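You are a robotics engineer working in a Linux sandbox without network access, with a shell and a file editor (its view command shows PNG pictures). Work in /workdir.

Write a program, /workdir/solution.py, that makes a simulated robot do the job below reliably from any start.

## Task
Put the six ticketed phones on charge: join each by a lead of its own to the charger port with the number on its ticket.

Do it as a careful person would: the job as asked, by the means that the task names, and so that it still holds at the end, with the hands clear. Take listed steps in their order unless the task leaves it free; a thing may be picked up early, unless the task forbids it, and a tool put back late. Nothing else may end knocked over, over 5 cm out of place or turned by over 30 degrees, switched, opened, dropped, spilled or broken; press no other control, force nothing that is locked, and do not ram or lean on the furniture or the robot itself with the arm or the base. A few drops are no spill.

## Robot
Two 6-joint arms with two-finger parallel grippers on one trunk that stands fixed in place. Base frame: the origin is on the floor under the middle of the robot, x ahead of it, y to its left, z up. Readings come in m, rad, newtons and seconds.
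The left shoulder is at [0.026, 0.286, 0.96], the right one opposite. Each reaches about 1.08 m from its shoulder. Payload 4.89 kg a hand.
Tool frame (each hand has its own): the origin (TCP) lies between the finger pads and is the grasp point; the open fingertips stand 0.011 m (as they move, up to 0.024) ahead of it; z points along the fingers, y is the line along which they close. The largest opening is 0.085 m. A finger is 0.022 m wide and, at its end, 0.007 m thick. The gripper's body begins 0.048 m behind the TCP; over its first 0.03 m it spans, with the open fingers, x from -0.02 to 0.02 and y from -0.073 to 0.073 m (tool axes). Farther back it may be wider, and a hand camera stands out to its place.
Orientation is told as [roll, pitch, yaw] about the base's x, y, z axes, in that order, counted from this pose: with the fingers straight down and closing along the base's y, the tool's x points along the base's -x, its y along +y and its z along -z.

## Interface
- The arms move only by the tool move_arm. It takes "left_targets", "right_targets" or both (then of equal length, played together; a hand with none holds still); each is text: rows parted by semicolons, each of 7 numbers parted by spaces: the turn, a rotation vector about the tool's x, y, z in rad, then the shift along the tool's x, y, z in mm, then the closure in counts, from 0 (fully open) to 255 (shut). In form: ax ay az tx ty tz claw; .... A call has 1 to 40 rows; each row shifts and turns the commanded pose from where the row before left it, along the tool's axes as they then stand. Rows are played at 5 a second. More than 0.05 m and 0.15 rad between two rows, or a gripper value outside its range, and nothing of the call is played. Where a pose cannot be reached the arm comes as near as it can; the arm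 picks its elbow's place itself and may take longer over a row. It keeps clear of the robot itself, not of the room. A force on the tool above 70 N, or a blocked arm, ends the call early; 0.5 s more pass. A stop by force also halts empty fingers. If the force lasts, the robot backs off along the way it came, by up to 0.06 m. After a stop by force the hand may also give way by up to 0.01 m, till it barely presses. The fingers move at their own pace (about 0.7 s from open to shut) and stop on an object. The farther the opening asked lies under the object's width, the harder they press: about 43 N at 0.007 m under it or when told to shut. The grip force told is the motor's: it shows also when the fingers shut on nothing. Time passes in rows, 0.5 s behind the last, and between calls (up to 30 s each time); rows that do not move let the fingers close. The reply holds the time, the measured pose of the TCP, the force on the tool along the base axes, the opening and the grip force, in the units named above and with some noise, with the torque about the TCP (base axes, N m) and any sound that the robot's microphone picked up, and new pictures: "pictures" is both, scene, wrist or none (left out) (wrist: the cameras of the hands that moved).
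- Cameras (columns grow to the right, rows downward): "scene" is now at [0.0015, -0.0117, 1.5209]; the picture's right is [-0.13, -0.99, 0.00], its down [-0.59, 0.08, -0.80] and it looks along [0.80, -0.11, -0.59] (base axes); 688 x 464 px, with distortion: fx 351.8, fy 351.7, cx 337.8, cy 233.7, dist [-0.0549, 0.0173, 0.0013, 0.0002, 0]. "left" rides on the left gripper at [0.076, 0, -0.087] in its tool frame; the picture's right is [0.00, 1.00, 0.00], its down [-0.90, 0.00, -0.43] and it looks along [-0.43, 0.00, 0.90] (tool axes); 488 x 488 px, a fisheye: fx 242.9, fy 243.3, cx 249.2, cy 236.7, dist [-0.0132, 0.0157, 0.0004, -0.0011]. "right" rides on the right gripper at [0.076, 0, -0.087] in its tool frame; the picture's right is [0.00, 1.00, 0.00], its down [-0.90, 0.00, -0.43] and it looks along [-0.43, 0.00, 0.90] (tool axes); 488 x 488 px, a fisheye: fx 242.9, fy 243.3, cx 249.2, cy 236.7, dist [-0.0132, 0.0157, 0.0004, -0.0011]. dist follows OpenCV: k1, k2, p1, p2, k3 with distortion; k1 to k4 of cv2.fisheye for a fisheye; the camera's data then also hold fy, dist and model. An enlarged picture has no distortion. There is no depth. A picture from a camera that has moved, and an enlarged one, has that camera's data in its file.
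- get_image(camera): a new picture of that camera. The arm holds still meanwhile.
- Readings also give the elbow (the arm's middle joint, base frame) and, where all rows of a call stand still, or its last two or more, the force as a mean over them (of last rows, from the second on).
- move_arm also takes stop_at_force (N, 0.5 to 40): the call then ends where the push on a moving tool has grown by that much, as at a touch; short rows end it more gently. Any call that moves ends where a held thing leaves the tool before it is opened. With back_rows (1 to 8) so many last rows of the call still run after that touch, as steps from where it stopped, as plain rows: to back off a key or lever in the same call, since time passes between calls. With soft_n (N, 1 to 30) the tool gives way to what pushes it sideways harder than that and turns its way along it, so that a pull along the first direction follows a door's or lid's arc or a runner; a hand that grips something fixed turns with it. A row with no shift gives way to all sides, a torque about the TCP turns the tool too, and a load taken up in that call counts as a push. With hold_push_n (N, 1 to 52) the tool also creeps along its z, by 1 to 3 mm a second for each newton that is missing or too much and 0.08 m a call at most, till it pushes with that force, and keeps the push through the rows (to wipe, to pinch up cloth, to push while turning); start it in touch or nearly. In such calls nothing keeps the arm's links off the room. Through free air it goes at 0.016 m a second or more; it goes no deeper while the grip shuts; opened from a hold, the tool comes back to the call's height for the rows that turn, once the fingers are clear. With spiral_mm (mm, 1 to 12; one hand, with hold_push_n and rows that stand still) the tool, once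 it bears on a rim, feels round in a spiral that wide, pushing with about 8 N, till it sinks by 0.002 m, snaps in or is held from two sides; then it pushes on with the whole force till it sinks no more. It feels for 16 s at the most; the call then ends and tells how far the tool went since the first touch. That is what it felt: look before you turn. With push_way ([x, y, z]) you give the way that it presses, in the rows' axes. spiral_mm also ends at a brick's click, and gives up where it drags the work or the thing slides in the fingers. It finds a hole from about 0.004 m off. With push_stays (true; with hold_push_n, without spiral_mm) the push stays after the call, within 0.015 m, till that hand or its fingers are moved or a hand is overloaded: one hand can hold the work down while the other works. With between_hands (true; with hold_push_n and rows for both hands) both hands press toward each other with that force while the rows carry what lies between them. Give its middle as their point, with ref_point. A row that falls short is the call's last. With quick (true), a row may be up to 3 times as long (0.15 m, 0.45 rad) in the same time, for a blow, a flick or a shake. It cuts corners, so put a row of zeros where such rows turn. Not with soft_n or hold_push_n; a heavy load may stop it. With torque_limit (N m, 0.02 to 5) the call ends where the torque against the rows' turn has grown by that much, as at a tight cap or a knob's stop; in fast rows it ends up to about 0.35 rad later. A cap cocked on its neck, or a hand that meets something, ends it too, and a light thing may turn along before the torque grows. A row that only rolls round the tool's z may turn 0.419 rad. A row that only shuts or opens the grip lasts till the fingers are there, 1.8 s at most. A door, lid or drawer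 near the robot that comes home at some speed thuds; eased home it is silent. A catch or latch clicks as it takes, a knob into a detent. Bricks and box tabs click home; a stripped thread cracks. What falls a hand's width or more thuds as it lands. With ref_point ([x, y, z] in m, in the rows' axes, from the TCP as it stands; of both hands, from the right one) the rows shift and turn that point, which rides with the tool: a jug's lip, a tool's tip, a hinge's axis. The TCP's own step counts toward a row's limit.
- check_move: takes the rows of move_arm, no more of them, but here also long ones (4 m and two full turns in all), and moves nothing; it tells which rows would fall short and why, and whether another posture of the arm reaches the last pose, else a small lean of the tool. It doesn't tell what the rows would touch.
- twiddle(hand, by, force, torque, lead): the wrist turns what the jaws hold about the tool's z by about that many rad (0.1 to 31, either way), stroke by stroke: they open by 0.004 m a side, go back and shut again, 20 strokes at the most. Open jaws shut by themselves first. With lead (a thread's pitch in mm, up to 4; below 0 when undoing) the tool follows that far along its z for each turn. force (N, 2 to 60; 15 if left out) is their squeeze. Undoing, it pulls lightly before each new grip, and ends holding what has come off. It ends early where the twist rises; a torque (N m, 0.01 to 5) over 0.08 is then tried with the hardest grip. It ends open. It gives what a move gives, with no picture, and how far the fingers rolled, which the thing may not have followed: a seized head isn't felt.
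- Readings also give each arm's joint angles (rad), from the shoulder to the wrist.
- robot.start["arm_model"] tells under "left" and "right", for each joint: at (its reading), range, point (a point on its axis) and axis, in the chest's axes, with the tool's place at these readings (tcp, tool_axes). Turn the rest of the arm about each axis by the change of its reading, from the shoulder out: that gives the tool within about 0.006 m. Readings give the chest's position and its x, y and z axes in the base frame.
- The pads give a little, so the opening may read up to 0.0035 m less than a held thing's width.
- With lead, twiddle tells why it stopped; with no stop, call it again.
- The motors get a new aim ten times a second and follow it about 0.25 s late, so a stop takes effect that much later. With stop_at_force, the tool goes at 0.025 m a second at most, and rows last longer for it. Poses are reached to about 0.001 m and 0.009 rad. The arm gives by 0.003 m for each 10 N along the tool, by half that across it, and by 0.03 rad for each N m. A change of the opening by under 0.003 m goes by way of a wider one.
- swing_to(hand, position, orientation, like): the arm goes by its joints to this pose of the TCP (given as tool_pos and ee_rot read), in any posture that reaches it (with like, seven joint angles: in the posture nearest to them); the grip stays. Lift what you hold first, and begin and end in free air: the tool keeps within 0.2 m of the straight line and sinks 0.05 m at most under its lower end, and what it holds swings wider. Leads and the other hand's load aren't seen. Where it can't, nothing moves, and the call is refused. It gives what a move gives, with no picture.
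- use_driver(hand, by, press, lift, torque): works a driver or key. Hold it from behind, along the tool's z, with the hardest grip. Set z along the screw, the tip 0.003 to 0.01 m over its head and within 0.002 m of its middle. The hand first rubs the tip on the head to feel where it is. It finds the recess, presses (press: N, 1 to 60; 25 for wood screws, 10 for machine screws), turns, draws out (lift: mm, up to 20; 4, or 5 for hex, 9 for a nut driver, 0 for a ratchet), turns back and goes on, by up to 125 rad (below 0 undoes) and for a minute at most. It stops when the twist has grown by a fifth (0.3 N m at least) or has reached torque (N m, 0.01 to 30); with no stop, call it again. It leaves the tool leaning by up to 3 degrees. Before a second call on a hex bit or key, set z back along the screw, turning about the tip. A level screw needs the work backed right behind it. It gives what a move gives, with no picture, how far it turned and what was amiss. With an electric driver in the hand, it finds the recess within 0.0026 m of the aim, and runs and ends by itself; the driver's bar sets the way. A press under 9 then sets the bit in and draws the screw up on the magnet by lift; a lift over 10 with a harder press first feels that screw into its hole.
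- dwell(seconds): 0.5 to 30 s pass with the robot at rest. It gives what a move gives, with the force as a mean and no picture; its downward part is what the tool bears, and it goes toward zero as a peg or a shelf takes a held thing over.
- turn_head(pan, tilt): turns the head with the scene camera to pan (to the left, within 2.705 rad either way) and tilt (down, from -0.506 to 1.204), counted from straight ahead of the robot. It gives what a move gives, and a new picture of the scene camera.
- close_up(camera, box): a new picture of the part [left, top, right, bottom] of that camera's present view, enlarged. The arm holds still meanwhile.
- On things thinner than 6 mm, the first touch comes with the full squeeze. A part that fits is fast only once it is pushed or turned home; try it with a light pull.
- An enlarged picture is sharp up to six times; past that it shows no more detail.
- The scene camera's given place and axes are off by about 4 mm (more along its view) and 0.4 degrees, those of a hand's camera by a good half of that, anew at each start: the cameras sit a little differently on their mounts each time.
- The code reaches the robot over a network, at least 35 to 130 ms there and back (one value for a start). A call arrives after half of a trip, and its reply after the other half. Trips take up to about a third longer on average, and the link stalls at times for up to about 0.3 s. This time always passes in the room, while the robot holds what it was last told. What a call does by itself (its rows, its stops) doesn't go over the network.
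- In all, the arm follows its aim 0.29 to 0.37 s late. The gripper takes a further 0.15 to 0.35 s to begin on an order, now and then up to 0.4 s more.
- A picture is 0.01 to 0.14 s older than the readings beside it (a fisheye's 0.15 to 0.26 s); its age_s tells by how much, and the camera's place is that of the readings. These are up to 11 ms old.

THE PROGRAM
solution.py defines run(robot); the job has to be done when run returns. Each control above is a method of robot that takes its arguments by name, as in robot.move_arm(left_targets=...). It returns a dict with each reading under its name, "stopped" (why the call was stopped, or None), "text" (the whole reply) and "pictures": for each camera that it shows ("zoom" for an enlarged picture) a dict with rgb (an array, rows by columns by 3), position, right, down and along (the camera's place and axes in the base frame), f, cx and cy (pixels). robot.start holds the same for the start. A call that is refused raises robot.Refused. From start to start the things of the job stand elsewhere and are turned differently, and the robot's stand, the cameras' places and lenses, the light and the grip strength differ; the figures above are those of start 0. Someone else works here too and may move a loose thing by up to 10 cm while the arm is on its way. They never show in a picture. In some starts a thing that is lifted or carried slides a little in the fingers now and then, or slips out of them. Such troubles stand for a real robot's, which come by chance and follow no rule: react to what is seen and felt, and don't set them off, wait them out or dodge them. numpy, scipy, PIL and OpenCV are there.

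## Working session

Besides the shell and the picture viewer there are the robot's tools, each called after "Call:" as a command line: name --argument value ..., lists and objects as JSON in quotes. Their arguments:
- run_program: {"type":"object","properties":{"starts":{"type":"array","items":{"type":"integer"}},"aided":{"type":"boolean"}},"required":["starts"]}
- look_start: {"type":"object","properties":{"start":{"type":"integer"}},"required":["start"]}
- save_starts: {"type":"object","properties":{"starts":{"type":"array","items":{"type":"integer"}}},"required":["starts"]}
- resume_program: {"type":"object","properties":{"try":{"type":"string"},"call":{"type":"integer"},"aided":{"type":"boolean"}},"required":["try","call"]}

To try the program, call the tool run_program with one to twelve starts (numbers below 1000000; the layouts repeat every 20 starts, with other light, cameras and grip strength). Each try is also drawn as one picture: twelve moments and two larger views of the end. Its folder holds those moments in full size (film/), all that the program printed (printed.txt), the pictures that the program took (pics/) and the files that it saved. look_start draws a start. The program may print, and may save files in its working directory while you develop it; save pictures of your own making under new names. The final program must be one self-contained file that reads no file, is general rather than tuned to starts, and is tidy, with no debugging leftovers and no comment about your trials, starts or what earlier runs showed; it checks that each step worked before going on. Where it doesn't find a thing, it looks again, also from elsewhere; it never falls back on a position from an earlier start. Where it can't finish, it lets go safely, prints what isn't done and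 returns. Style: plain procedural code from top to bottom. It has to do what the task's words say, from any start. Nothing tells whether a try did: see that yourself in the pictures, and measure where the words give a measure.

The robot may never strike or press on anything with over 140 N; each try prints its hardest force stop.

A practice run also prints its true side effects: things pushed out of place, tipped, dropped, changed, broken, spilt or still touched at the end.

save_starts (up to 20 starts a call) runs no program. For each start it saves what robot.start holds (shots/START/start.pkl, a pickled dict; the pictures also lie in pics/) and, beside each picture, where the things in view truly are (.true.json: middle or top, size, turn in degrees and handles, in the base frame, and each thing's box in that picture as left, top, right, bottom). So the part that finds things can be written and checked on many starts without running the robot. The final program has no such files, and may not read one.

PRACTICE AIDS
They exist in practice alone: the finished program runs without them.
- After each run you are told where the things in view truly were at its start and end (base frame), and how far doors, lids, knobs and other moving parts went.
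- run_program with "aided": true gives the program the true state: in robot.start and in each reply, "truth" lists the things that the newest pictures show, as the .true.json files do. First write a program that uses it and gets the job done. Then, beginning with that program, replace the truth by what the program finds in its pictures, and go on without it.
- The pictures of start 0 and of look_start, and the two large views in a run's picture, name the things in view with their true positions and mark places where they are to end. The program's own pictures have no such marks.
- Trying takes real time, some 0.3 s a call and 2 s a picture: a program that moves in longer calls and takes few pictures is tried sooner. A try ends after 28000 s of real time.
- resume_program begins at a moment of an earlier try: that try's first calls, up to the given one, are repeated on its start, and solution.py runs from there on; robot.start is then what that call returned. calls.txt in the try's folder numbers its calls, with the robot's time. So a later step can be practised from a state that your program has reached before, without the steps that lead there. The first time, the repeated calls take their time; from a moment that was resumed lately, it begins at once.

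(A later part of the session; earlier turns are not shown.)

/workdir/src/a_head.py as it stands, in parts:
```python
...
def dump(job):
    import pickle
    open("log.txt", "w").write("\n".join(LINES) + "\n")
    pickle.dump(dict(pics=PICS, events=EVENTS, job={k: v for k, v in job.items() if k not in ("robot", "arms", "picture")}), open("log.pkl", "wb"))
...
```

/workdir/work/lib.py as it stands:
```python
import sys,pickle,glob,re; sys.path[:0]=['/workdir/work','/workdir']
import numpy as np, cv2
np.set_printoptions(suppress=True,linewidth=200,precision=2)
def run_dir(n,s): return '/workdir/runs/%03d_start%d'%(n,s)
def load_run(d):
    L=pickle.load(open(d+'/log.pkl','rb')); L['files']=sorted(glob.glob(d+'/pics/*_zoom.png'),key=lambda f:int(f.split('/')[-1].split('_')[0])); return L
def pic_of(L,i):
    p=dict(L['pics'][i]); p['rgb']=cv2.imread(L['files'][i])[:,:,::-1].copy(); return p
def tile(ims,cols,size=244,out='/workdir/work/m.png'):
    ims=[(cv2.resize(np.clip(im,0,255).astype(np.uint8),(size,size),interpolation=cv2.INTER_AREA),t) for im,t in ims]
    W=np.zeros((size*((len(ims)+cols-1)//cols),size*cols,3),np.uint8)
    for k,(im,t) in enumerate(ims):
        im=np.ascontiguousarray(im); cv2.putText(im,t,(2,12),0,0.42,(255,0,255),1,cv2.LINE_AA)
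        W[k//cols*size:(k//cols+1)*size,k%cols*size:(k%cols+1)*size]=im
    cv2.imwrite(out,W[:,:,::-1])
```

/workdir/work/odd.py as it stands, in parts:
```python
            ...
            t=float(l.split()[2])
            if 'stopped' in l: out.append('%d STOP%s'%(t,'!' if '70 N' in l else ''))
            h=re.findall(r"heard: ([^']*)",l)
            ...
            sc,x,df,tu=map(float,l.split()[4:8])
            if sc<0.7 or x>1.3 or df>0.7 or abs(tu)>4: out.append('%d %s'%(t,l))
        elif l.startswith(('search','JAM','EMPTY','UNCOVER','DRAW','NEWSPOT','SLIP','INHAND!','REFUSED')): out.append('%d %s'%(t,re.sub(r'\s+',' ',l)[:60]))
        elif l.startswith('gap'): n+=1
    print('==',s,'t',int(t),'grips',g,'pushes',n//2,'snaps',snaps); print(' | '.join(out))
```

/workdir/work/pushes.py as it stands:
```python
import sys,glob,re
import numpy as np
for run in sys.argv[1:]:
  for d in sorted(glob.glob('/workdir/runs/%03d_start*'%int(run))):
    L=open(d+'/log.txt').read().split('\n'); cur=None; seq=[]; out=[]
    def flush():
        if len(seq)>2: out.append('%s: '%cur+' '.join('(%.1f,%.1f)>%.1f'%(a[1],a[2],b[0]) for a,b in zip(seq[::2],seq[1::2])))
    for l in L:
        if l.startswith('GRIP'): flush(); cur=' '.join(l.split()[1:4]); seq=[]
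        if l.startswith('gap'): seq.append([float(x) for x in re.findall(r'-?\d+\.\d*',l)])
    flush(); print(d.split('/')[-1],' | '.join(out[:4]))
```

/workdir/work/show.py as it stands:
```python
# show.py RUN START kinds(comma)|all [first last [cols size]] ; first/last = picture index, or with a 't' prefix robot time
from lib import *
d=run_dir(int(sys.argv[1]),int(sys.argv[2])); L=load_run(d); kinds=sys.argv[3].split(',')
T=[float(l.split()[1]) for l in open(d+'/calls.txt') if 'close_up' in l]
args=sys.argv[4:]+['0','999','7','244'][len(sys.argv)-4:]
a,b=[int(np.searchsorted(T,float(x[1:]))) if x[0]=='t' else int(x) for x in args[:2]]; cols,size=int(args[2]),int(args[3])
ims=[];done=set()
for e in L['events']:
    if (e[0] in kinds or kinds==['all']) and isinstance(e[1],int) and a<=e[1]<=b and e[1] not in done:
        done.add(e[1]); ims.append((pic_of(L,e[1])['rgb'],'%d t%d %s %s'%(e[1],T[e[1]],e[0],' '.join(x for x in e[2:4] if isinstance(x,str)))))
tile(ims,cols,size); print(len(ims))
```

Call:
run_program --starts '[72,79,48,47,65,73,41,42]'

```text
start 72: the program ran to its end; ended at 2078 s after 1361 calls; force stops 0; side effects: none; picture: runs/012_start72/film.png
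truly, at the start (base frame, m): white charging lead middle [0.516, 0.345, 0.742]; large white plug middle [0.612, 0.3, 0.744], turned -99.0 degrees; small white plug middle [0.619, 0.359, 0.743], turned -99.0 degrees; red charging lead middle [0.49, 0.178, 0.742]; large red plug middle [0.588, 0.139, 0.744], turned -95.0 degrees; small red plug middle [0.592, 0.198, 0.743], turned -95.0 degrees; black charging lead middle [0.509, 0.054, 0.742]; large black plug middle [0.61, 0.025, 0.744], turned -89.0 degrees; small black plug middle [0.609, 0.085, 0.743], turned -90.0 degrees; blue charging lead middle [0.519, -0.072, 0.745]; large blue plug middle [0.607, -0.015, 0.744], turned -75.0 degrees; small blue plug middle [0.622, -0.073, 0.743], turned -75.0 degrees; grey charging lead middle [0.448, -0.085, 0.742]; large grey plug middle [0.543, -0.041, 0.744], turned -82.0 degrees; small grey plug middle [0.551, -0.1, 0.743], turned -82.0 degrees; green charging lead middle [0.52, -0.228, 0.742]
truly, at the end (base frame, m): white charging lead middle [0.574, 0.181, 0.756]; large white plug middle [0.653, 0.054, 0.762], turned -91.0 degrees; small white plug middle [0.653, 0.308, 0.764], turned -90.0 degrees; red charging lead middle [0.563, 0.13, 0.752]; large red plug middle [0.653, 0.028, 0.761], turned -90.0 degrees; small red plug middle [0.653, 0.228, 0.764], turned -90.0 degrees; black charging lead middle [0.554, 0.118, 0.75]; large black plug middle [0.653, 0.08, 0.762], turned -90.0 degrees; small black plug middle [0.653, 0.148, 0.764], turned -90.0 degrees; blue charging lead middle [0.558, -0.099, 0.748]; large blue plug middle [0.652, -0.05, 0.761], turned -89.0 degrees; small blue plug middle [0.652, -0.119, 0.764], turned -90.0 degrees; grey charging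 lead middle [0.566, -0.111, 0.753]; large grey plug middle [0.653, 0.001, 0.761], turned -88.0 degrees; small grey plug middle [0.653, -0.198, 0.764], turned -90.0 degrees; green charging lead middle [0.576, -0.154, 0.754]

start 79: the program ran to its end; ended at 1795 s after 1082 calls; force stops 0; side effects: none; picture: runs/012_start79/film.png
truly, at the start (base frame, m): white charging lead middle [0.508, 0.212, 0.742]; large white plug middle [0.598, 0.157, 0.744], turned -104.0 degrees; small white plug middle [0.612, 0.216, 0.743], turned -105.0 degrees; red charging lead middle [0.564, 0.151, 0.743]; large red plug middle [0.64, 0.077, 0.744], turned -114.0 degrees; small red plug middle [0.663, 0.133, 0.743], turned -114.0 degrees; black charging lead middle [0.541, 0.011, 0.743]; large black plug middle [0.617, -0.046, 0.745], turned -102.0 degrees; small black plug middle [0.653, 0.003, 0.743], turned -108.0 degrees; blue charging lead middle [0.548, -0.078, 0.743]; large blue plug middle [0.649, -0.1, 0.744], turned -118.0 degrees; small blue plug middle [0.623, -0.153, 0.743], turned -120.0 degrees; grey charging lead middle [0.472, -0.196, 0.741]; large grey plug middle [0.564, -0.145, 0.744], turned -78.0 degrees; small grey plug middle [0.576, -0.204, 0.743], turned -78.0 degrees; green charging lead middle [0.551, -0.275, 0.742]
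truly, at the end (base frame, m): white charging lead middle [0.625, 0.081, 0.752]; large white plug middle [0.703, -0.046, 0.762], turned -90.0 degrees; small white plug middle [0.703, 0.208, 0.764], turned -90.0 degrees; red charging lead middle [0.613, 0.033, 0.751]; large red plug middle [0.703, -0.072, 0.762], turned -90.0 degrees; small red plug middle [0.703, 0.128, 0.764], turned -90.0 degrees; black charging lead middle [0.626, -0.034, 0.75]; large black plug middle [0.703, -0.02, 0.762], turned -90.0 degrees; small black plug middle [0.703, 0.048, 0.764], turned -90.0 degrees; blue charging lead middle [0.648, -0.155, 0.752]; large blue plug middle [0.703, -0.15, 0.762], turned -90.0 degrees; small blue plug middle [0.661, -0.257, 0.744], turned -120.0 degrees; grey charging lead middle [0.614, -0.197, 0.752]; large grey plug middle [0.702, -0.098, 0.763], turned -89.0 degrees; small grey plug middle [0.703, -0.298, 0.764], turned -90.0 degrees; green charging lead middle [0.627, -0.247, 0.755]
Not done: the small plug of the blue lead is not home in its socket.

start 48: the program ran to its end; ended at 1477 s after 886 calls; force stops 0; side effects: none; picture: runs/012_start48/film.png
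truly, at the start (base frame, m): white charging lead middle [0.597, 0.213, 0.743]; large white plug middle [0.703, 0.215, 0.744], turned -72.0 degrees; small white plug middle [0.683, 0.273, 0.743], turned -74.0 degrees; red charging lead middle [0.595, 0.16, 0.743]; large red plug middle [0.688, 0.109, 0.744], turned -102.0 degrees; small red plug middle [0.698, 0.169, 0.744], turned -102.0 degrees; black charging lead middle [0.591, -0.032, 0.743]; large black plug middle [0.696, 0.011, 0.744], turned -55.0 degrees; small black plug middle [0.64, 0.053, 0.743], turned -50.0 degrees; blue charging lead middle [0.59, -0.058, 0.743]; large blue plug middle [0.694, -0.045, 0.745], turned -94.0 degrees; small blue plug middle [0.685, -0.103, 0.743], turned -99.0 degrees; grey charging lead middle [0.547, -0.233, 0.742]; large grey plug middle [0.641, -0.186, 0.744], turned -80.0 degrees; small grey plug middle [0.651, -0.245, 0.743], turned -80.0 degrees; green charging lead middle [0.618, -0.356, 0.742]
truly, at the end (base frame, m): white charging lead middle [0.689, 0.134, 0.757]; large white plug middle [0.753, 0.004, 0.762], turned -90.0 degrees; small white plug middle [0.753, 0.258, 0.764], turned -90.0 degrees; red charging lead middle [0.685, 0.068, 0.751]; large red plug middle [0.753, -0.022, 0.762], turned -90.0 degrees; small red plug middle [0.752, 0.176, 0.764], turned -87.0 degrees; black charging lead middle [0.67, 0.021, 0.749]; large black plug middle [0.753, 0.03, 0.762], turned -90.0 degrees; small black plug middle [0.752, 0.096, 0.764], turned -87.0 degrees; blue charging lead middle [0.665, -0.1, 0.751]; large blue plug middle [0.753, -0.101, 0.762], turned -88.0 degrees; small blue plug middle [0.753, -0.168, 0.764], turned -90.0 degrees; grey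 charging lead middle [0.663, -0.153, 0.752]; large grey plug middle [0.753, -0.048, 0.762], turned -90.0 degrees; small grey plug middle [0.753, -0.248, 0.764], turned -90.0 degrees; green charging lead middle [0.674, -0.204, 0.754]

start 47: the program ran to its end; ended at 1600 s after 1039 calls; force stops 0; side effects: none; picture: runs/012_start47/film.png
truly, at the start (base frame, m): white charging lead middle [0.616, 0.412, 0.742]; large white plug middle [0.712, 0.368, 0.744], turned -98.0 degrees; small white plug middle [0.719, 0.428, 0.743], turned -98.0 degrees; red charging lead middle [0.589, 0.217, 0.742]; large red plug middle [0.692, 0.19, 0.744], turned -90.0 degrees; small red plug middle [0.688, 0.249, 0.743], turned -88.0 degrees; black charging lead middle [0.563, 0.156, 0.743]; large black plug middle [0.645, 0.084, 0.744], turned -122.0 degrees; small black plug middle [0.663, 0.141, 0.743], turned -115.0 degrees; blue charging lead middle [0.588, 0.001, 0.742]; large blue plug middle [0.689, 0.031, 0.744], turned -90.0 degrees; small blue plug middle [0.687, -0.029, 0.743], turned -90.0 degrees; grey charging lead middle [0.56, -0.139, 0.742]; large grey plug middle [0.646, -0.079, 0.744], turned -72.0 degrees; small grey plug middle [0.664, -0.136, 0.743], turned -72.0 degrees; green charging lead middle [0.617, -0.255, 0.742]
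truly, at the end (base frame, m): white charging lead middle [0.674, 0.231, 0.756]; large white plug middle [0.753, 0.104, 0.762], turned -91.0 degrees; small white plug middle [0.753, 0.358, 0.764], turned -90.0 degrees; red charging lead middle [0.662, 0.181, 0.753]; large red plug middle [0.753, 0.078, 0.762], turned -91.0 degrees; small red plug middle [0.753, 0.278, 0.764], turned -90.0 degrees; black charging lead middle [0.654, 0.167, 0.75]; large black plug middle [0.753, 0.13, 0.762], turned -90.0 degrees; small black plug middle [0.753, 0.198, 0.764], turned -90.0 degrees; blue charging lead middle [0.654, -0.037, 0.749]; large blue plug middle [0.753, 0.0, 0.761], turned -89.0 degrees; small blue plug middle [0.753, -0.068, 0.764], turned -90.0 degrees; grey charging lead middle [0.663, -0.048, 0.755]; large grey plug middle [0.753, 0.052, 0.762], turned -90.0 degrees; small grey plug middle [0.753, -0.148, 0.764], turned -90.0 degrees; green charging lead middle [0.674, -0.103, 0.757]

start 65: the program ran to its end; ended at 1142 s after 680 calls; force stops 0; side effects: none; picture: runs/012_start65/film.png
truly, at the start (base frame, m): white charging lead middle [0.554, 0.099, 0.742]; large white plug middle [0.659, 0.111, 0.744], turned -67.0 degrees; small white plug middle [0.635, 0.165, 0.743], turned -67.0 degrees; red charging lead middle [0.5, -0.02, 0.742]; large red plug middle [0.605, -0.003, 0.744], turned -64.0 degrees; small red plug middle [0.577, 0.05, 0.743], turned -64.0 degrees; black charging lead middle [0.518, -0.102, 0.742]; large black plug middle [0.622, -0.113, 0.744], turned -80.0 degrees; small black plug middle [0.611, -0.054, 0.743], turned -79.0 degrees; blue charging lead middle [0.544, -0.214, 0.742];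 large blue plug middle [0.631, -0.159, 0.744], turned -70.0 degrees; small blue plug middle [0.651, -0.216, 0.743], turned -70.0 degrees; grey charging lead middle [0.48, -0.299, 0.742]; large grey plug middle [0.576, -0.255, 0.744], turned -82.0 degrees; small grey plug middle [0.583, -0.314, 0.743], turned -82.0 degrees; green charging lead middle [0.473, -0.454, 0.742]
truly, at the end (base frame, m): white charging lead middle [0.625, 0.031, 0.754]; large white plug middle [0.703, -0.096, 0.762], turned -90.0 degrees; small white plug middle [0.703, 0.158, 0.764], turned -90.0 degrees; red charging lead middle [0.614, -0.019, 0.75]; large red plug middle [0.702, -0.123, 0.761], turned -86.0 degrees; small red plug middle [0.703, 0.078, 0.764], turned -90.0 degrees; black charging lead middle [0.604, -0.035, 0.748]; large black plug middle [0.703, -0.07, 0.761], turned -91.0 degrees; small black plug middle [0.703, -0.002, 0.764], turned -90.0 degrees; blue charging lead middle [0.604, -0.23, 0.75]; large blue plug middle [0.703, -0.2, 0.762], turned -90.0 degrees; small blue plug middle [0.703, -0.268, 0.764], turned -90.0 degrees; grey charging lead middle [0.612, -0.249, 0.754]; large grey plug middle [0.703, -0.149, 0.762], turned -86.0 degrees; small grey plug middle [0.703, -0.348, 0.764], turned -90.0 degrees; green charging lead middle [0.624, -0.302, 0.754]

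start 73: the program ran to its end; ended at 1030 s after 619 calls; force stops 0; side effects: none; picture: runs/012_start73/film.png
truly, at the start (base frame, m): white charging lead middle [0.605, 0.264, 0.742]; large white plug middle [0.704, 0.265, 0.744], turned -70.0 degrees; small white plug middle [0.697, 0.326, 0.743], turned -65.0 degrees; red charging lead middle [0.605, 0.171, 0.742]; large red plug middle [0.71, 0.14, 0.744], turned -94.0 degrees; small red plug middle [0.701, 0.196, 0.743], turned -90.0 degrees; black charging lead middle [0.654, 0.024, 0.743]; large black plug middle [0.759, 0.039, 0.744], turned -65.0 degrees; small black plug middle [0.733, 0.092, 0.743], turned -62.0 degrees; blue charging lead middle [0.632, -0.04, 0.743]; large blue plug middle [0.728, -0.011, 0.745], turned -93.0 degrees; small blue plug middle [0.737, -0.069, 0.743], turned -90.0 degrees; grey charging lead middle [0.567, -0.099, 0.741]; large grey plug middle [0.66, -0.048, 0.744], turned -79.0 degrees; small grey plug middle [0.671, -0.107, 0.743], turned -78.0 degrees; green charging lead middle [0.672, -0.269, 0.742]
truly, at the end (base frame, m): white charging lead middle [0.725, 0.181, 0.754]; large white plug middle [0.803, 0.054, 0.762], turned -90.0 degrees; small white plug middle [0.803, 0.308, 0.764], turned -90.0 degrees; red charging lead middle [0.713, 0.129, 0.751]; large red plug middle [0.803, 0.028, 0.762], turned -90.0 degrees; small red plug middle [0.803, 0.228, 0.764], turned -90.0 degrees; black charging lead middle [0.732, 0.062, 0.752]; large black plug middle [0.803, 0.08, 0.762], turned -90.0 degrees; small black plug middle [0.803, 0.148, 0.764], turned -90.0 degrees; blue charging lead middle [0.711, -0.057, 0.751]; large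 blue plug middle [0.803, -0.05, 0.763], turned -90.0 degrees; small blue plug middle [0.803, -0.117, 0.764], turned -90.0 degrees; grey charging lead middle [0.713, -0.099, 0.751]; large grey plug middle [0.803, 0.002, 0.762], turned -90.0 degrees; small grey plug middle [0.803, -0.198, 0.764], turned -90.0 degrees; green charging lead middle [0.724, -0.151, 0.756]

start 41: the program ran to its end; ended at 985 s after 626 calls; force stops 0; side effects: none; picture: runs/012_start41/film.png
truly, at the start (base frame, m): white charging lead middle [0.511, 0.23, 0.742]; large white plug middle [0.593, 0.164, 0.744], turned -112.0 degrees; small white plug middle [0.615, 0.22, 0.743], turned -112.0 degrees; red charging lead middle [0.471, 0.009, 0.744]; large red plug middle [0.572, 0.041, 0.744], turned -55.0 degrees; small red plug middle [0.539, 0.089, 0.743], turned -56.0 degrees; black charging lead middle [0.455, -0.006, 0.743]; large black plug middle [0.541, -0.066, 0.744], turned -105.0 degrees; small black plug middle [0.559, -0.008, 0.744], turned -107.0 degrees; blue charging lead middle [0.495, -0.143, 0.742]; large blue plug middle [0.594, -0.11, 0.744], turned -88.0 degrees; small blue plug middle [0.595, -0.17, 0.743], turned -88.0 degrees; grey charging lead middle [0.514, -0.258, 0.743]; large grey plug middle [0.606, -0.218, 0.744], turned -75.0 degrees; small grey plug middle [0.62, -0.276, 0.743], turned -75.0 degrees; green charging lead middle [0.439, -0.25, 0.742]
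truly, at the end (base frame, m): white charging lead middle [0.574, 0.081, 0.756]; large white plug middle [0.653, -0.046, 0.762], turned -90.0 degrees; small white plug middle [0.653, 0.207, 0.764], turned -90.0 degrees; red charging lead middle [0.563, 0.029, 0.753]; large red plug middle [0.653, -0.072, 0.762], turned -90.0 degrees; small red plug middle [0.653, 0.128, 0.764], turned -90.0 degrees; black charging lead middle [0.553, 0.014, 0.75]; large black plug middle [0.653, -0.02, 0.762], turned -90.0 degrees; small black plug middle [0.653, 0.048, 0.764], turned -90.0 degrees; blue charging lead middle [0.555, -0.196, 0.749]; large blue plug middle [0.653, -0.15, 0.762], turned -90.0 degrees; small blue plug middle [0.653, -0.218, 0.764], turned -90.0 degrees; grey charging lead middle [0.563, -0.195, 0.753]; large grey plug middle [0.653, -0.097, 0.762], turned -90.0 degrees; small grey plug middle [0.653, -0.297, 0.764], turned -90.0 degrees; green charging lead middle [0.575, -0.25, 0.753]

start 42: the program ran to its end; ended at 1038 s after 616 calls; force stops 0; side effects: none; picture: runs/012_start42/film.png
truly, at the start (base frame, m): white charging lead middle [0.512, 0.383, 0.742]; large white plug middle [0.587, 0.308, 0.744], turned -118.0 degrees; small white plug middle [0.615, 0.362, 0.743], turned -118.0 degrees; red charging lead middle [0.51, 0.161, 0.743]; large red plug middle [0.615, 0.168, 0.744], turned -70.0 degrees; small red plug middle [0.593, 0.224, 0.743], turned -70.0 degrees; black charging lead middle [0.472, 0.124, 0.742]; large black plug middle [0.56, 0.065, 0.744], turned -107.0 degrees; small black plug middle [0.576, 0.122, 0.744], turned -107.0 degrees; blue charging lead middle [0.521, -0.025, 0.742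]; large blue plug middle [0.624, -0.01, 0.744], turned -97.0 degrees; small blue plug middle [0.616, -0.07, 0.743], turned -96.0 degrees; grey charging lead middle [0.449, -0.087, 0.743]; large grey plug middle [0.544, -0.042, 0.744], turned -86.0 degrees; small grey plug middle [0.552, -0.107, 0.743], turned -82.0 degrees; green charging lead middle [0.453, -0.3, 0.742]
truly, at the end (base frame, m): white charging lead middle [0.574, 0.183, 0.754]; large white plug middle [0.652, 0.055, 0.761], turned -93.0 degrees; small white plug middle [0.653, 0.308, 0.764], turned -90.0 degrees; red charging lead middle [0.566, 0.139, 0.753]; large red plug middle [0.652, 0.029, 0.763], turned -93.0 degrees; small red plug middle [0.653, 0.228, 0.764], turned -90.0 degrees; black charging lead middle [0.571, 0.088, 0.751]; large black plug middle [0.653, 0.08, 0.762], turned -92.0 degrees; small black plug middle [0.653, 0.148, 0.764], turned -90.0 degrees; blue charging lead middle [0.554, -0.087, 0.75]; large blue plug middle [0.653, -0.05, 0.762], turned -90.0 degrees; small blue plug middle [0.653, -0.118, 0.764], turned -90.0 degrees; grey charging lead middle [0.563, -0.099, 0.752]; large grey plug middle [0.653, 0.002, 0.762], turned -90.0 degrees; small grey plug middle [0.653, -0.198, 0.764], turned -90.0 degrees; green charging lead middle [0.574, -0.152, 0.756]
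```

```bash
cd /workdir; sed -i "s/'search','JAM','EMPTY','UNCOVER'/'search','JAM','UNCOVER'/; s/if 'stopped' in l: out.append/if 'stopped' in l and ('70 N' in l or 'changed by as much' not in l): out.append/" work/odd.py; python3 - <<'EOF'
s=open('/workdir/work/odd.py').read()
s=s.replace("if sc<0.7 or x>1.3 or df>0.7 or abs(tu)>4:","if sc<0.7 or df>1.0 or abs(tu)>8:")
s=s.replace("    print('==',s,","    out=[o for i,o in enumerate(out) if not('search' in o and i and 'search' in out[i-1])]\n    print('==',s,")
s=s.replace("re.sub(r'\\s+',' ',l[5:])","re.sub(r'\\s+',' ',re.sub(r'(\\d+)\\.\\d*(?=[^\\[]*\\])',r'\\1',l[5:])).replace(' left','').replace(' right','').replace(' large',' L').replace(' small',' s')")
open('/workdir/work/odd.py','w').write(s)
EOF
python3 work/odd.py 12; cd work; python3 pushes.py 12 | cut -c1-400
```

```text
== 41 t 981 grips 29 pushes 13 snaps 13
105 SLIP 2 8 | 380 SLIP 5 7 | 762 SLIP pull blue large | o5.8 | 770 ['pop'] | 788 SEAT 99 blue large 0.47 9.49 9.81 16.81 | 848 blue L [-30 -63 ] -0.04 s-5 l4 t0 c14 cov0 | 860 blue L [-30 -63] -0.04 s-11 l1 t0 c15 cov0 | 924 SEAT 136 green large 0.98 1.41 1.58 -4.58 | o6.0
== 42 t 1033 grips 29 pushes 13 snaps 13
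306 grey L [-115 -58 ] 0.63 s-5 l4 t0 c16 cov0 | 603 SLIP 6 10 | 724 SLIP 2 4 | 803 SLIP pull red large | o5.8 | 812 ['pop'] | 816 SEAT 95 red large 0.18 8.39 8.07 -19.10 | 889 red L [-42 19] -0.46 s-2 l1 t0 c14 cov0 | 959 SEAT 129 white large 0.97 3.05 2.05 -6.88 | o5.7 | 980 SEAT 131 white large 0.98 2.10 1.10 -3.06
== 47 t 1596 grips 40 pushes 15 snaps 15
125 SLIP 2 6 | 132 JAM 7.00 8.10 | 392 grey L [-117 -143] 0.32 s-65 l0 t0 c43 cov1 | 395 UNCOVER grey large blue [-112.07 -85.75 1.8 ] -0.32 3.67 | o2.9 | 417 grey L [-117 -144] 0.32 s-5 l4 t0 c16 cov0 | 801 SLIP pull red large | o6.0 | 810 ['pop'] | 814 SEAT 99 red large 0.21 5.17 5.50 -12.22 | 983 SEAT 151 grey large 0.84 3.16 3.48 16.81 | o6.5 | 1003 SEAT 153 grey large 0.80 2.53 2.85 14.51 | o0.0 | 1015 SEAT 155 grey large 0.79 4.14 4.46 6.88 | 1032 grey L [-17 -15 ] 0.03 s-18 l1 t0 c18 cov1 | 1045 grey L [-13 -11] 0.08 s-26 l1 t0 c22 cov1 | 1050 ['pop'] | 1105 SEAT 185 green large 0.98 0.52 1.19 6.88 | o6.0 | 1141 grey L [-20 -12] 0.64 s-26 l1 t0 c128 cov0 | 1144 DRAW grey large [-47.64 -35.53 1.8 ] 0.73 | 1164 grey L [-21 -12] 0.67 s-25 l1 t0 c116 cov0 | 1168 DRAW grey large [-72.91 -53.26 1.8 ] 0.52 | 1188 grey L [-21 -12] 0.68 s-25 l1 t0 c86 cov0 | 1191 DRAW grey large [-47.79 -35.62 1.8 ] 0.73 | 1211 grey L [-21 -13] 0.70 s-25 l1 t0 c98 cov0 | 1215 DRAW grey large [-71.88 -53.72 1.8 ] 0.52 | 1236 grey L [-21 -13] 0.70 s-25 l1 t0 c76 cov0 | 1255 grey L [-21 -13] 0.71 s-25 l1 t0 c76 cov0 | 1268 grey L [-21 -13] 0.71 s-32 l0 t0 c34 cov0 | o2.5 | 1349 SEAT 231 green large 0.96 3.27 3.94 17.57 | 1357 ['pop'] | o0.0 | 1361 SEAT 233 green large 0.94 7.35 8.02 14.51 | 1461 green L [-16 -42] 0.25 s-25 l1 t0 c22 cov0 | o5.7 | 1535 SEAT 287 blue large 0.95 1.15 1.65 6.88 | o6.3
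== 48 t 1472 grips 37 pushes 16 snaps 14
o0.0 | 461 NEWSPOT black large [-58. 101.3 0. ] | 461 black L [-21 90] 0.76 s-6 l4 t0 c14 cov0 | o0.2 | 478 NEWSPOT black large [-58. 101.3 0. ] | 478 black L [-21 90] 0.79 s-11 l1 t0 c15 cov0 | 833 SLIP pull red large | o6.0 | 841 ['pop'] | 845 SEAT 102 red large 0.00 -6.38 -6.06 -17.57 | 896 SEAT 124 grey large 0.59 -0.45 0.10 3.06 | 902 search grey large | 946 DRAW grey large [-63.6 -22.86 1.8 ] 0.31 | o1.6 | 967 red L [-37 -4] -0.60 s-16 l1 t0 c18 cov1 | 999 NEWSPOT red large [-74. 191.5 0. ] | 999 red L [-36 178] 0.68 s-38 l0 t0 c29 cov0 | o1.6 | 1007 SLIP 3 8 | 1025 search grey large | 1054 grey L [-17 -14] 0.03 s-19 l1 t0 c19 cov1 | o5.4 | 1070 ['pop'] | 1093 SEAT 164 green large 0.98 0.72 1.51 7.64 | o6.1 | 1112 SEAT 166 green large 0.98 0.23 1.02 3.06 | 1144 NEWSPOT red large [-74. 191.5 0. ] | 1144 red L [-35 175] 0.76 s-47 l0 t0 c33 cov0 | o1.6 | 1182 search grey large | 1201 grey L [-15 -14] 0.23 s-24 l1 t0 c22 cov1 | 1217 NEWSPOT red large [-74. 191.5 0. ] | 1217 red L [-30 164] 0.72 s-25 l1 t0 c50 cov0 | o11.2 | 1279 search grey large | 1329 DRAW grey large [-89.3 -49.93 1.8 ] 0.52 | o2.0 | 1348 grey L [-51 -36] 0.28 s-41 l0 t0 c30 cov0 | o1.9
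== 65 t 1138 grips 32 pushes 13 snaps 13
256 grey L [-136 -119] 0.44 s-5 l4 t0 c19 cov0 | 288 SLIP 3 6 | 359 green L [-166 -245] 0.48 s-32 l0 t0 c26 cov1 | 362 UNCOVER green large grey [-132.39 -249.7 1.8 ] 0.32 -3.61 | o2.3 | 385 green L [-166 -243] 0.62 s-5 l4 t0 c16 cov0 | 461 NEWSPOT grey small [ -74. -225.5 0. ] | 461 grey s [ -34 -237] 0.54 s-89 l0 t0 c74 cov0 | o2.7 | 490 green L [ -83 -230] -0.25 s-44 l0 t0 c52 cov0 | 505 green L [ -83 -229] -0.24 s-44 l0 t0 c74 cov0 | o3.4 | o16.7 | 902 SLIP pull white large | o5.6 | 911 ['pop'] | 915 SEAT 106 white large 0.20 7.96 7.11 0.00 | 976 white L [-37 28] -0.54 s-10 l3 t1 c14 cov0 | 987 SLIP 4 10 | 993 JAM 7.00 8.20 | 1001 white L [-51 29] -0.83 s-25 l1 t0 c40 cov0 | o6.0 | 1088 SEAT 152 red large 0.99 2.17 2.67 5.35 | o6.0 | 1109 SEAT 154 red large 0.99 0.71 1.20 3.06
== 72 t 2074 grips 46 pushes 25 snaps 17
349 grey L [-98 -83] 0.62 s-5 l4 t0 c17 cov0 | 403 NEWSPOT grey large [ -72. -135.5 0. ] | 403 grey L [ -39 -172] -0.03 s-5 l4 t0 c17 cov0 | 529 SLIP 5 6 | 553 SLIP 4 5 | 918 SLIP pull red large | o5.5 | 929 ['pop'] | 933 SEAT 106 red large 0.21 7.91 8.08 -0.76 | 986 SEAT 128 grey large 0.64 0.50 0.38 0.00 | 1003 ['pop'] | 1003 SLIP 5 8 | 1043 SEAT 143 grey large 0.46 2.35 2.23 3.82 | 1106 grey L [-23 -20] 0.47 s-74 l0 t0 c68 cov0 | o2.6 | 1138 grey L [-94 -90] 0.79 s-20 l1 t0 c40 cov1 | 1165 NEWSPOT grey large [ -48. -169.5 0. ] | 1165 grey L [ -77 -131] 0.24 s-25 l1 t0 c41 cov0 | o4.4 | 1176 STOP | 1220 grey L [ -77 -127] 0.28 s-10 l3 t1 c28 cov0 | 1300 SEAT 189 green small 0.95 0.56 1.03 -13.75 | 1311 SEAT 191 green small 0.98 1.76 2.22 -12.99 | o6.6 | 1331 SEAT 193 green small 0.98 1.98 2.45 -15.28 | 1349 SEAT 201 green large 0.98 5.36 5.36 9.17 | 1366 green L [-14 -40] 0.20 s-25 l1 t0 c22 cov0 | 1370 ['pop'] |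 1379 SEAT 210 green small 0.98 1.98 2.45 -15.28 | o6.6 | 1399 SEAT 212 green small 0.98 1.75 2.21 -15.28 | o6.4 | 1419 SEAT 214 green small 0.98 1.72 2.19 -15.28 | 1487 green L [-33 -38] -0.03 s-2 l1 t0 c14 cov0 | 1520 NEWSPOT green large [ -46. -259.7 0. ] | 1520 green L [ -26 -232] -0.38 s-62 l0 t0 c78 cov0 | o2.4 | 1542 NEWSPOT green large [ -46. -255.7 0. ] | 1542 green L [ -27 -225] -0.27 s-56 l0 t0 c98 cov0 | 1545 DRAW green large [ -72.01 -206.53 1.8 ] -0.52 | 1559 NEWSPOT green large [ -46. -257.7 0. ] | 1559 green L [ -25 -227] -0.30 s-59 l0 t0 c113 cov0 | 1561 DRAW green large [-156.4 -180.91 1.8 ] 0.31 | o2.7 | 1582 NEWSPOT green large [ -44. -255.7 0. ] | 1582 green L [ -56 -218] -0.30 s-50 l0 t0 c38 cov0 | o2.8 | 1594 ['pop'] | 1605 SEAT 250 green small 0.98 1.77 2.24 -16.04 | o6.5 | 1625 SEAT 252 green small 0.98 1.58 2.04 -15.28 | o0.0 | 1638 SEAT 254 green small 0.98 2.90 3.37 -12.99 | 1643 SEAT 256 grey small 0.53 4.54 4.82 -4.58 | 1662 SEAT 263 grey large 0.87 1.27 1.09 8.40 | o5.4 | 1782 SEAT 287 green small 0.98 2.01 2.47 -21.39 | o0.2 | 1796 SEAT 289 green small 0.96 4.62 5.08 -19.10 | o0.0 | 1811 SEAT 292 green small 0.94 4.21 4.68 -22.92 | 1883 ['pop']
== 73 t 1025 grips 29 pushes 14 snaps 13
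82 SLIP 5 7 | 272 grey L [-155 -53 ] 0.76 s-5 l4 t0 c17 cov0 | 344 blue L [-47 31] 0.81 s-5 l4 t0 c16 cov0 | 870 SLIP pull blue large | o5.4 | 878 ['pop'] | 895 SEAT 110 blue large 0.19 9.78 9.96 -4.58
== 79 t 1791 grips 49 pushes 22 snaps 14
342 white L [-116 240] -0.19 s-5 l4 t0 c16 cov0 | 401 SLIP 4 7 | 828 SLIP pull red large | o6.0 | 838 ['pop'] | 842 SEAT 95 red large 0.04 7.75 8.07 10.70 | 896 SEAT 117 grey large 0.62 -0.82 -0.05 0.00 | 912 SLIP 6 8 | o17.1 | 1037 SEAT 139 grey large 0.41 0.33 1.11 7.64 | 1087 grey L [-21 -14] 0.54 s-89 l0 t0 c80 cov0 | o1.5 | 1115 grey L [-65 -42] 0.74 s-65 l0 t0 c42 cov0 | o1.7 | 1229 SEAT 165 grey large 0.69 -0.15 0.00 -0.76 | 1243 SEAT 171 blue small 0.58 -1.97 -1.79 -20.63 | 1258 SEAT 178 grey large 0.68 -0.20 -0.05 -0.76 | 1313 blue s [ -10 -127] -0.52 s-14 l1 t0 c16 cov0 | o11.9 | 1326 ['pop'] | 1408 NEWSPOT blue small [ -38. -165.3 0. ] | 1408 blue s [ -37 -132] -0.54 s-2 l1 t0 c14 cov0 | o13.5 | o13.2 | 1497 NEWSPOT blue small [ -50. -185.3 0. ] | 1497 blue s [ -28 -156] -0.50 s-2 l1 t0 c14 cov0 | 1508 NEWSPOT blue small [ -50. -185.3 0. ] | 1508 blue s [ -28 -155] -0.50 s-5 l4 t0 c14 cov0 | 1520 NEWSPOT blue small [ -50. -185.3 0. ] | 1520 blue s [ -28 -156] -0.50 s-11 l1 t0 c15 cov0 | o13.3 | o13.2
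012_start41 
012_start42 
012_start47 
012_start48 grey large right: (0.4,-0.6)>14.2 (-0.9,-0.4)>13.3 (1.6,-0.9)>-1.0
012_start65 
012_start72 grey large right: (0.5,-1.0)>9.5 (0.0,-2.3)>0.8 | green large right: (0.4,-0.7)>13.3 (0.2,-2.6)>-0.0 | grey large left: (0.1,-0.8)>9.5 (-1.2,-0.2)>7.8 (1.1,-0.5)>-0.5 | green small right: (0.1,0.2)>-13.7 (-1.3,0.2)>-13.7 (1.3,0.0)>-13.6 (-0.2,2.9)>-9.8
012_start73 green large right: (0.6,-0.8)>12.0 (0.1,-3.0)>-0.6
012_start79 red large right: (0.5,-1.3)>5.7 (-1.6,-1.1)>5.9 (1.0,-1.4)>5.7 (0.2,2.7)>13.5 | grey large right: (-0.1,-0.9)>2.2 (-1.0,-0.7)>1.7 (1.4,-0.4)>1.8 (0.4,2.7)>12.9
```

```bash
cd /workdir/work && python3 - <<'EOF'
import glob,re,numpy as np
from collections import defaultdict
R=defaultdict(list); bad=[]
for d in sorted(glob.glob('/workdir/runs/012_start*')):
    seat=None
    for l in open(d+'/log.txt'):
        w=l.split()
        if l.startswith('SEAT'): seat=(float(w[4]),float(w[6]),int(w[1]))
        if l.startswith('EMPTY') and seat:
            if seat[0]>0.7 and seat[1]<1.5: R[(w[3],w[2])].append(float(w[4]))
            else: bad.append((int(d.split('start')[1]),seat[2],int(w[1]),w[2],w[3],seat[0],seat[1],float(w[4])))
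            seat=None
for k in sorted(R): print(k,len(R[k]),np.percentile(R[k],[0,50,90,100]).round(2))
for b in bad: print(b)
import pickle; pickle.dump(bad,open('bad.pkl','wb'))
from lib import *
ims=[]
for b in bad:
    if b[5]<0.7:
        L=load_run(run_dir(12,b[0]))
        ims+=[(pic_of(L,b[1])['rgb'][200:488,100:388],'%d %d %s %s %.2f'%(b[0],b[1],b[3],b[4][0],b[5])),(pic_of(L,b[2])['rgb'],'e %.2f'%b[7])]
tile(ims,8,188)
EOF
```

```text
('large', 'black') 38 [0.05 0.08 0.13 0.18]
('large', 'blue') 38 [0.2  0.26 0.32 0.33]
('large', 'green') 36 [0.16 0.3  0.36 0.39]
('large', 'grey') 33 [0.32 0.37 0.44 0.48]
('large', 'red') 36 [0.19 0.28 0.33 0.38]
('large', 'white') 38 [0.37 0.48 0.6  0.62]
('small', 'black') 38 [0.   0.04 0.11 0.17]
('small', 'blue') 35 [-0.02 -0.01  0.    0.01]
('small', 'green') 35 [-0.01 -0.01 -0.    0.03]
('small', 'grey') 38 [-0.02 -0.01 -0.01  0.  ]
('small', 'red') 38 [0.   0.04 0.13 0.23]
('small', 'white') 38 [-0.02 -0.01  0.    0.03]
(41, 99, 100, 'blue', 'large', 0.47, 9.81, 1.68)
(41, 136, 137, 'green', 'large', 0.98, 1.58, 0.6)
(42, 95, 96, 'red', 'large', 0.18, 8.07, 1.46)
(42, 129, 130, 'white', 'large', 0.97, 2.05, 0.7)
(47, 99, 100, 'red', 'large', 0.21, 5.5, 1.41)
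(47, 151, 152, 'grey', 'large', 0.84, 3.48, 0.63)
(47, 153, 154, 'grey', 'large', 0.8, 2.85, 0.72)
(47, 155, 156, 'grey', 'large', 0.79, 4.46, 0.53)
(47, 231, 232, 'green', 'large', 0.96, 3.94, 0.76)
(47, 233, 234, 'green', 'large', 0.94, 8.02, 0.81)
(47, 287, 288, 'blue', 'large', 0.95, 1.65, 0.43)
(48, 102, 103, 'red', 'large', 0.0, -6.06, 1.47)
(48, 124, 125, 'grey', 'large', 0.59, 0.1, 0.38)
(48, 164, 165, 'green', 'large', 0.98, 1.51, 0.66)
(65, 106, 107, 'white', 'large', 0.2, 7.11, 1.57)
(65, 152, 153, 'red', 'large', 0.99, 2.67, 0.46)
(72, 106, 107, 'red', 'large', 0.21, 8.08, 1.49)
(72, 128, 129, 'grey', 'large', 0.64, 0.38, 0.33)
(72, 143, 144, 'grey', 'large', 0.46, 2.23, 1.43)
(72, 191, 192, 'green', 'small', 0.98, 2.22, 0.24)
(72, 193, 194, 'green', 'small', 0.98, 2.45, 0.33)
(72, 201, 202, 'green', 'large', 0.98, 5.36, 0.95)
(72, 210, 211, 'green', 'small', 0.98, 2.45, 0.28)
(72, 212, 213, 'green', 'small', 0.98, 2.21, 0.32)
(72, 214, 215, 'green', 'small', 0.98, 2.19, 0.3)
(72, 250, 251, 'green', 'small', 0.98, 2.24, 0.19)
(72, 252, 253, 'green', 'small', 0.98, 2.04, 0.26)
(72, 254, 255, 'green', 'small', 0.98, 3.37, 0.33)
(72, 256, 257, 'grey', 'small', 0.53, 4.82, 0.61)
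(72, 287, 288, 'green', 'small', 0.98, 2.47, 0.33)
(72, 289, 290, 'green', 'small', 0.96, 5.08, 0.22)
(72, 292, 293, 'green', 'small', 0.94, 4.68, 0.36)
(73, 110, 111, 'blue', 'large', 0.19, 9.96, 1.18)
(79, 95, 96, 'red', 'large', 0.04, 8.07, 1.58)
(79, 117, 118, 'grey', 'large', 0.62, -0.05, 0.41)
(79, 139, 140, 'grey', 'large', 0.41, 1.11, 1.53)
(79, 165, 166, 'grey', 'large', 0.69, 0.0, 0.49)
(79, 171, 172, 'blue', 'small', 0.58, -1.79, 0.41)
(79, 178, 179, 'grey', 'large', 0.68, -0.05, 0.48)
```

View /workdir/work/m.png

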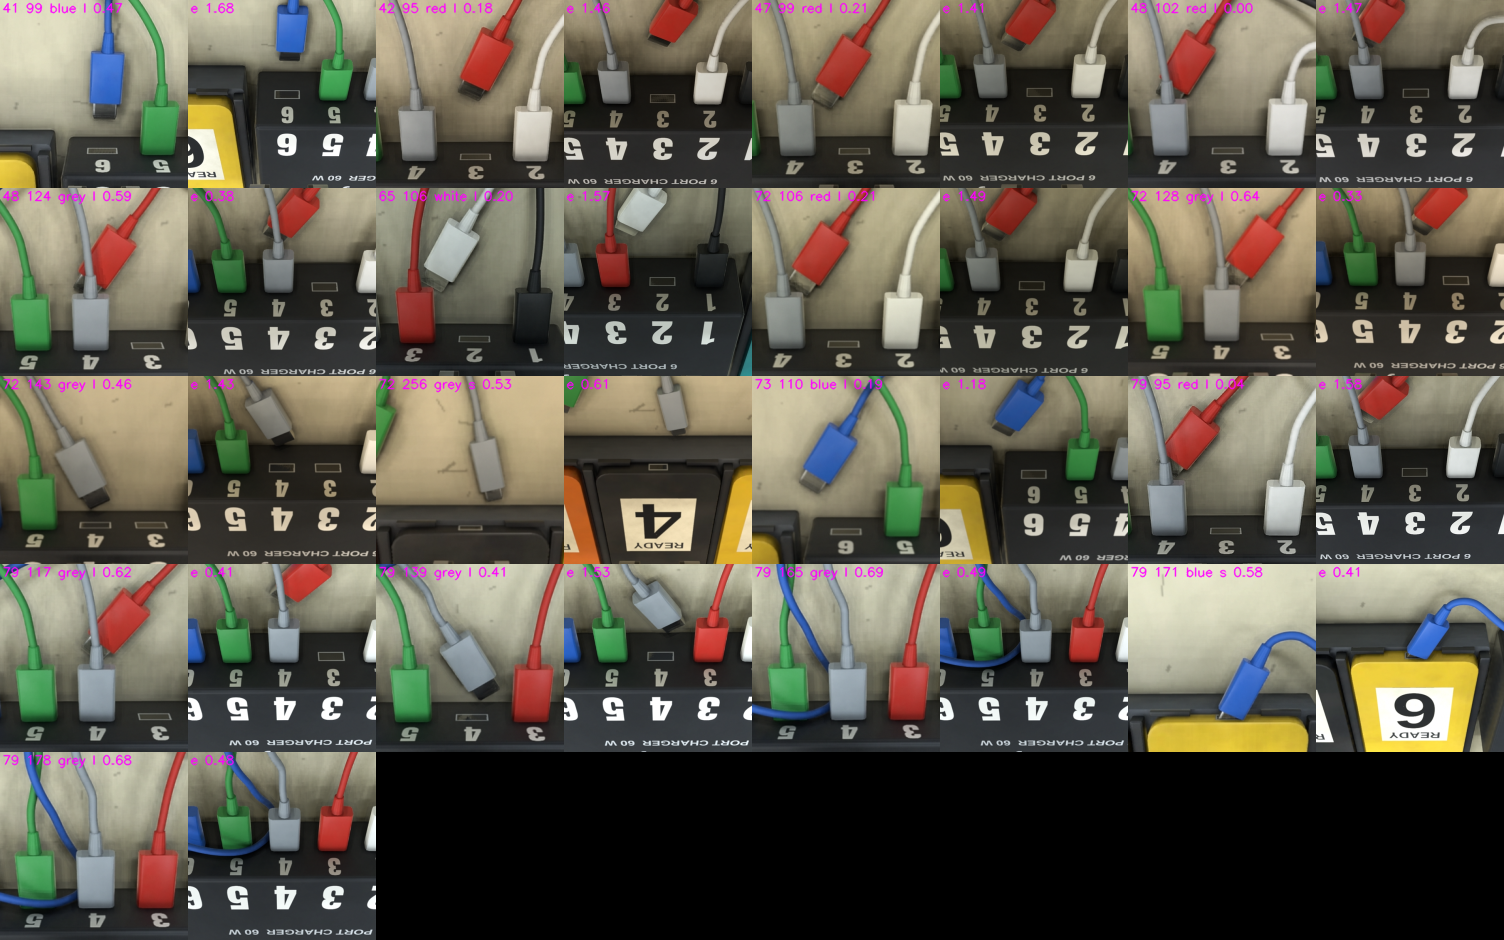

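```bash
cd /workdir/work && python3 show.py 12 79 close,wide,inhand t1080 t1700 8 188; awk '/^  mv/{t=$3} t>1300 && t<1700' ../runs/012_start79/log.txt | grep -E "GRIP|gap|opening|heard|pinch" | cut -c1-130 | head -50
```

```text
77
GRIP blue small right [ -10.41 -127.76] -0.52 s-14 l1 t0 c16 cov0
pinch [ 0.49  0.12 -0.06]
opening 11.90 29.40
  mv r 1326.50 [ 0.85 -0.04 -1.16] [-2.    2.   -0.69] [0.0, 0.3, -0.8] 11.90 c0.0 g29.9  ['heard: pop']
GRIP blue small right [ -34.15 -130.11] -0.48 s-5 l1 t1 c0 cov0
pinch [ 0.54 -0.44 30.64]
GRIP blue small right [ -37.68 -132.21] -0.54 s-2 l1 t0 c14 cov0
pinch [0.06 0.05 0.54]
opening 13.50 29.50
GRIP blue small right [ -40.31 -155.85] -0.58 s-5 l1 t1 c0 cov0
pinch [-0.54  0.07  0.64]
opening 13.10 29.50
GRIP blue small right [ -42.06 -156.96] -0.66 s-5 l1 t1 c0 cov0
pinch [-0.12  0.55  0.54]
opening 13.20 30.40
GRIP blue small right [ -28.61 -156.29] -0.50 s-5 l1 t1 c0 cov0
pinch [ 0.26  1.   31.54]
GRIP blue small right [ -28.28 -156.19] -0.50 s-2 l1 t0 c14 cov0
pinch [ 0.4  -0.07 31.64]
GRIP blue small right [ -28.35 -155.93] -0.50 s-5 l4 t0 c14 cov0
pinch [-0.3  -0.56 28.04]
GRIP blue small right [ -28.26 -156.26] -0.50 s-11 l1 t0 c15 cov0
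pinch [-0.02  0.01  0.24]
opening 13.30 29.60
GRIP blue small right [ -60.26 -172.94] -0.75 s-5 l1 t1 c0 cov0
pinch [ 0.13 -0.4   0.04]
opening 12.40 30.10
GRIP blue small right [ -55.31 -168.54] -0.64 s-5 l1 t1 c0 cov0
pinch [-0.19  0.53  0.44]
opening 12.40 29.70
GRIP blue small right [ -50.45 -174.36] -0.56 s-5 l1 t1 c0 cov0
pinch [ 0.11  0.01 -0.26]
opening 12.70 29.40
GRIP blue small right [ -51.91 -174.14] -0.59 s-5 l1 t1 c0 cov0
pinch [-0.81  0.36 -0.36]
opening 12.90 29.60
GRIP blue small right [ -51.78 -173.93] -0.55 s-5 l1 t1 c0 cov0
pinch [ 0.16  0.22 -0.66]
opening 12.90 30.10
GRIP blue small right [ -50.95 -173.67] -0.54 s-5 l1 t1 c0 cov0
pinch [-0.33 -0.57  0.14]
opening 13.10 30.10
```

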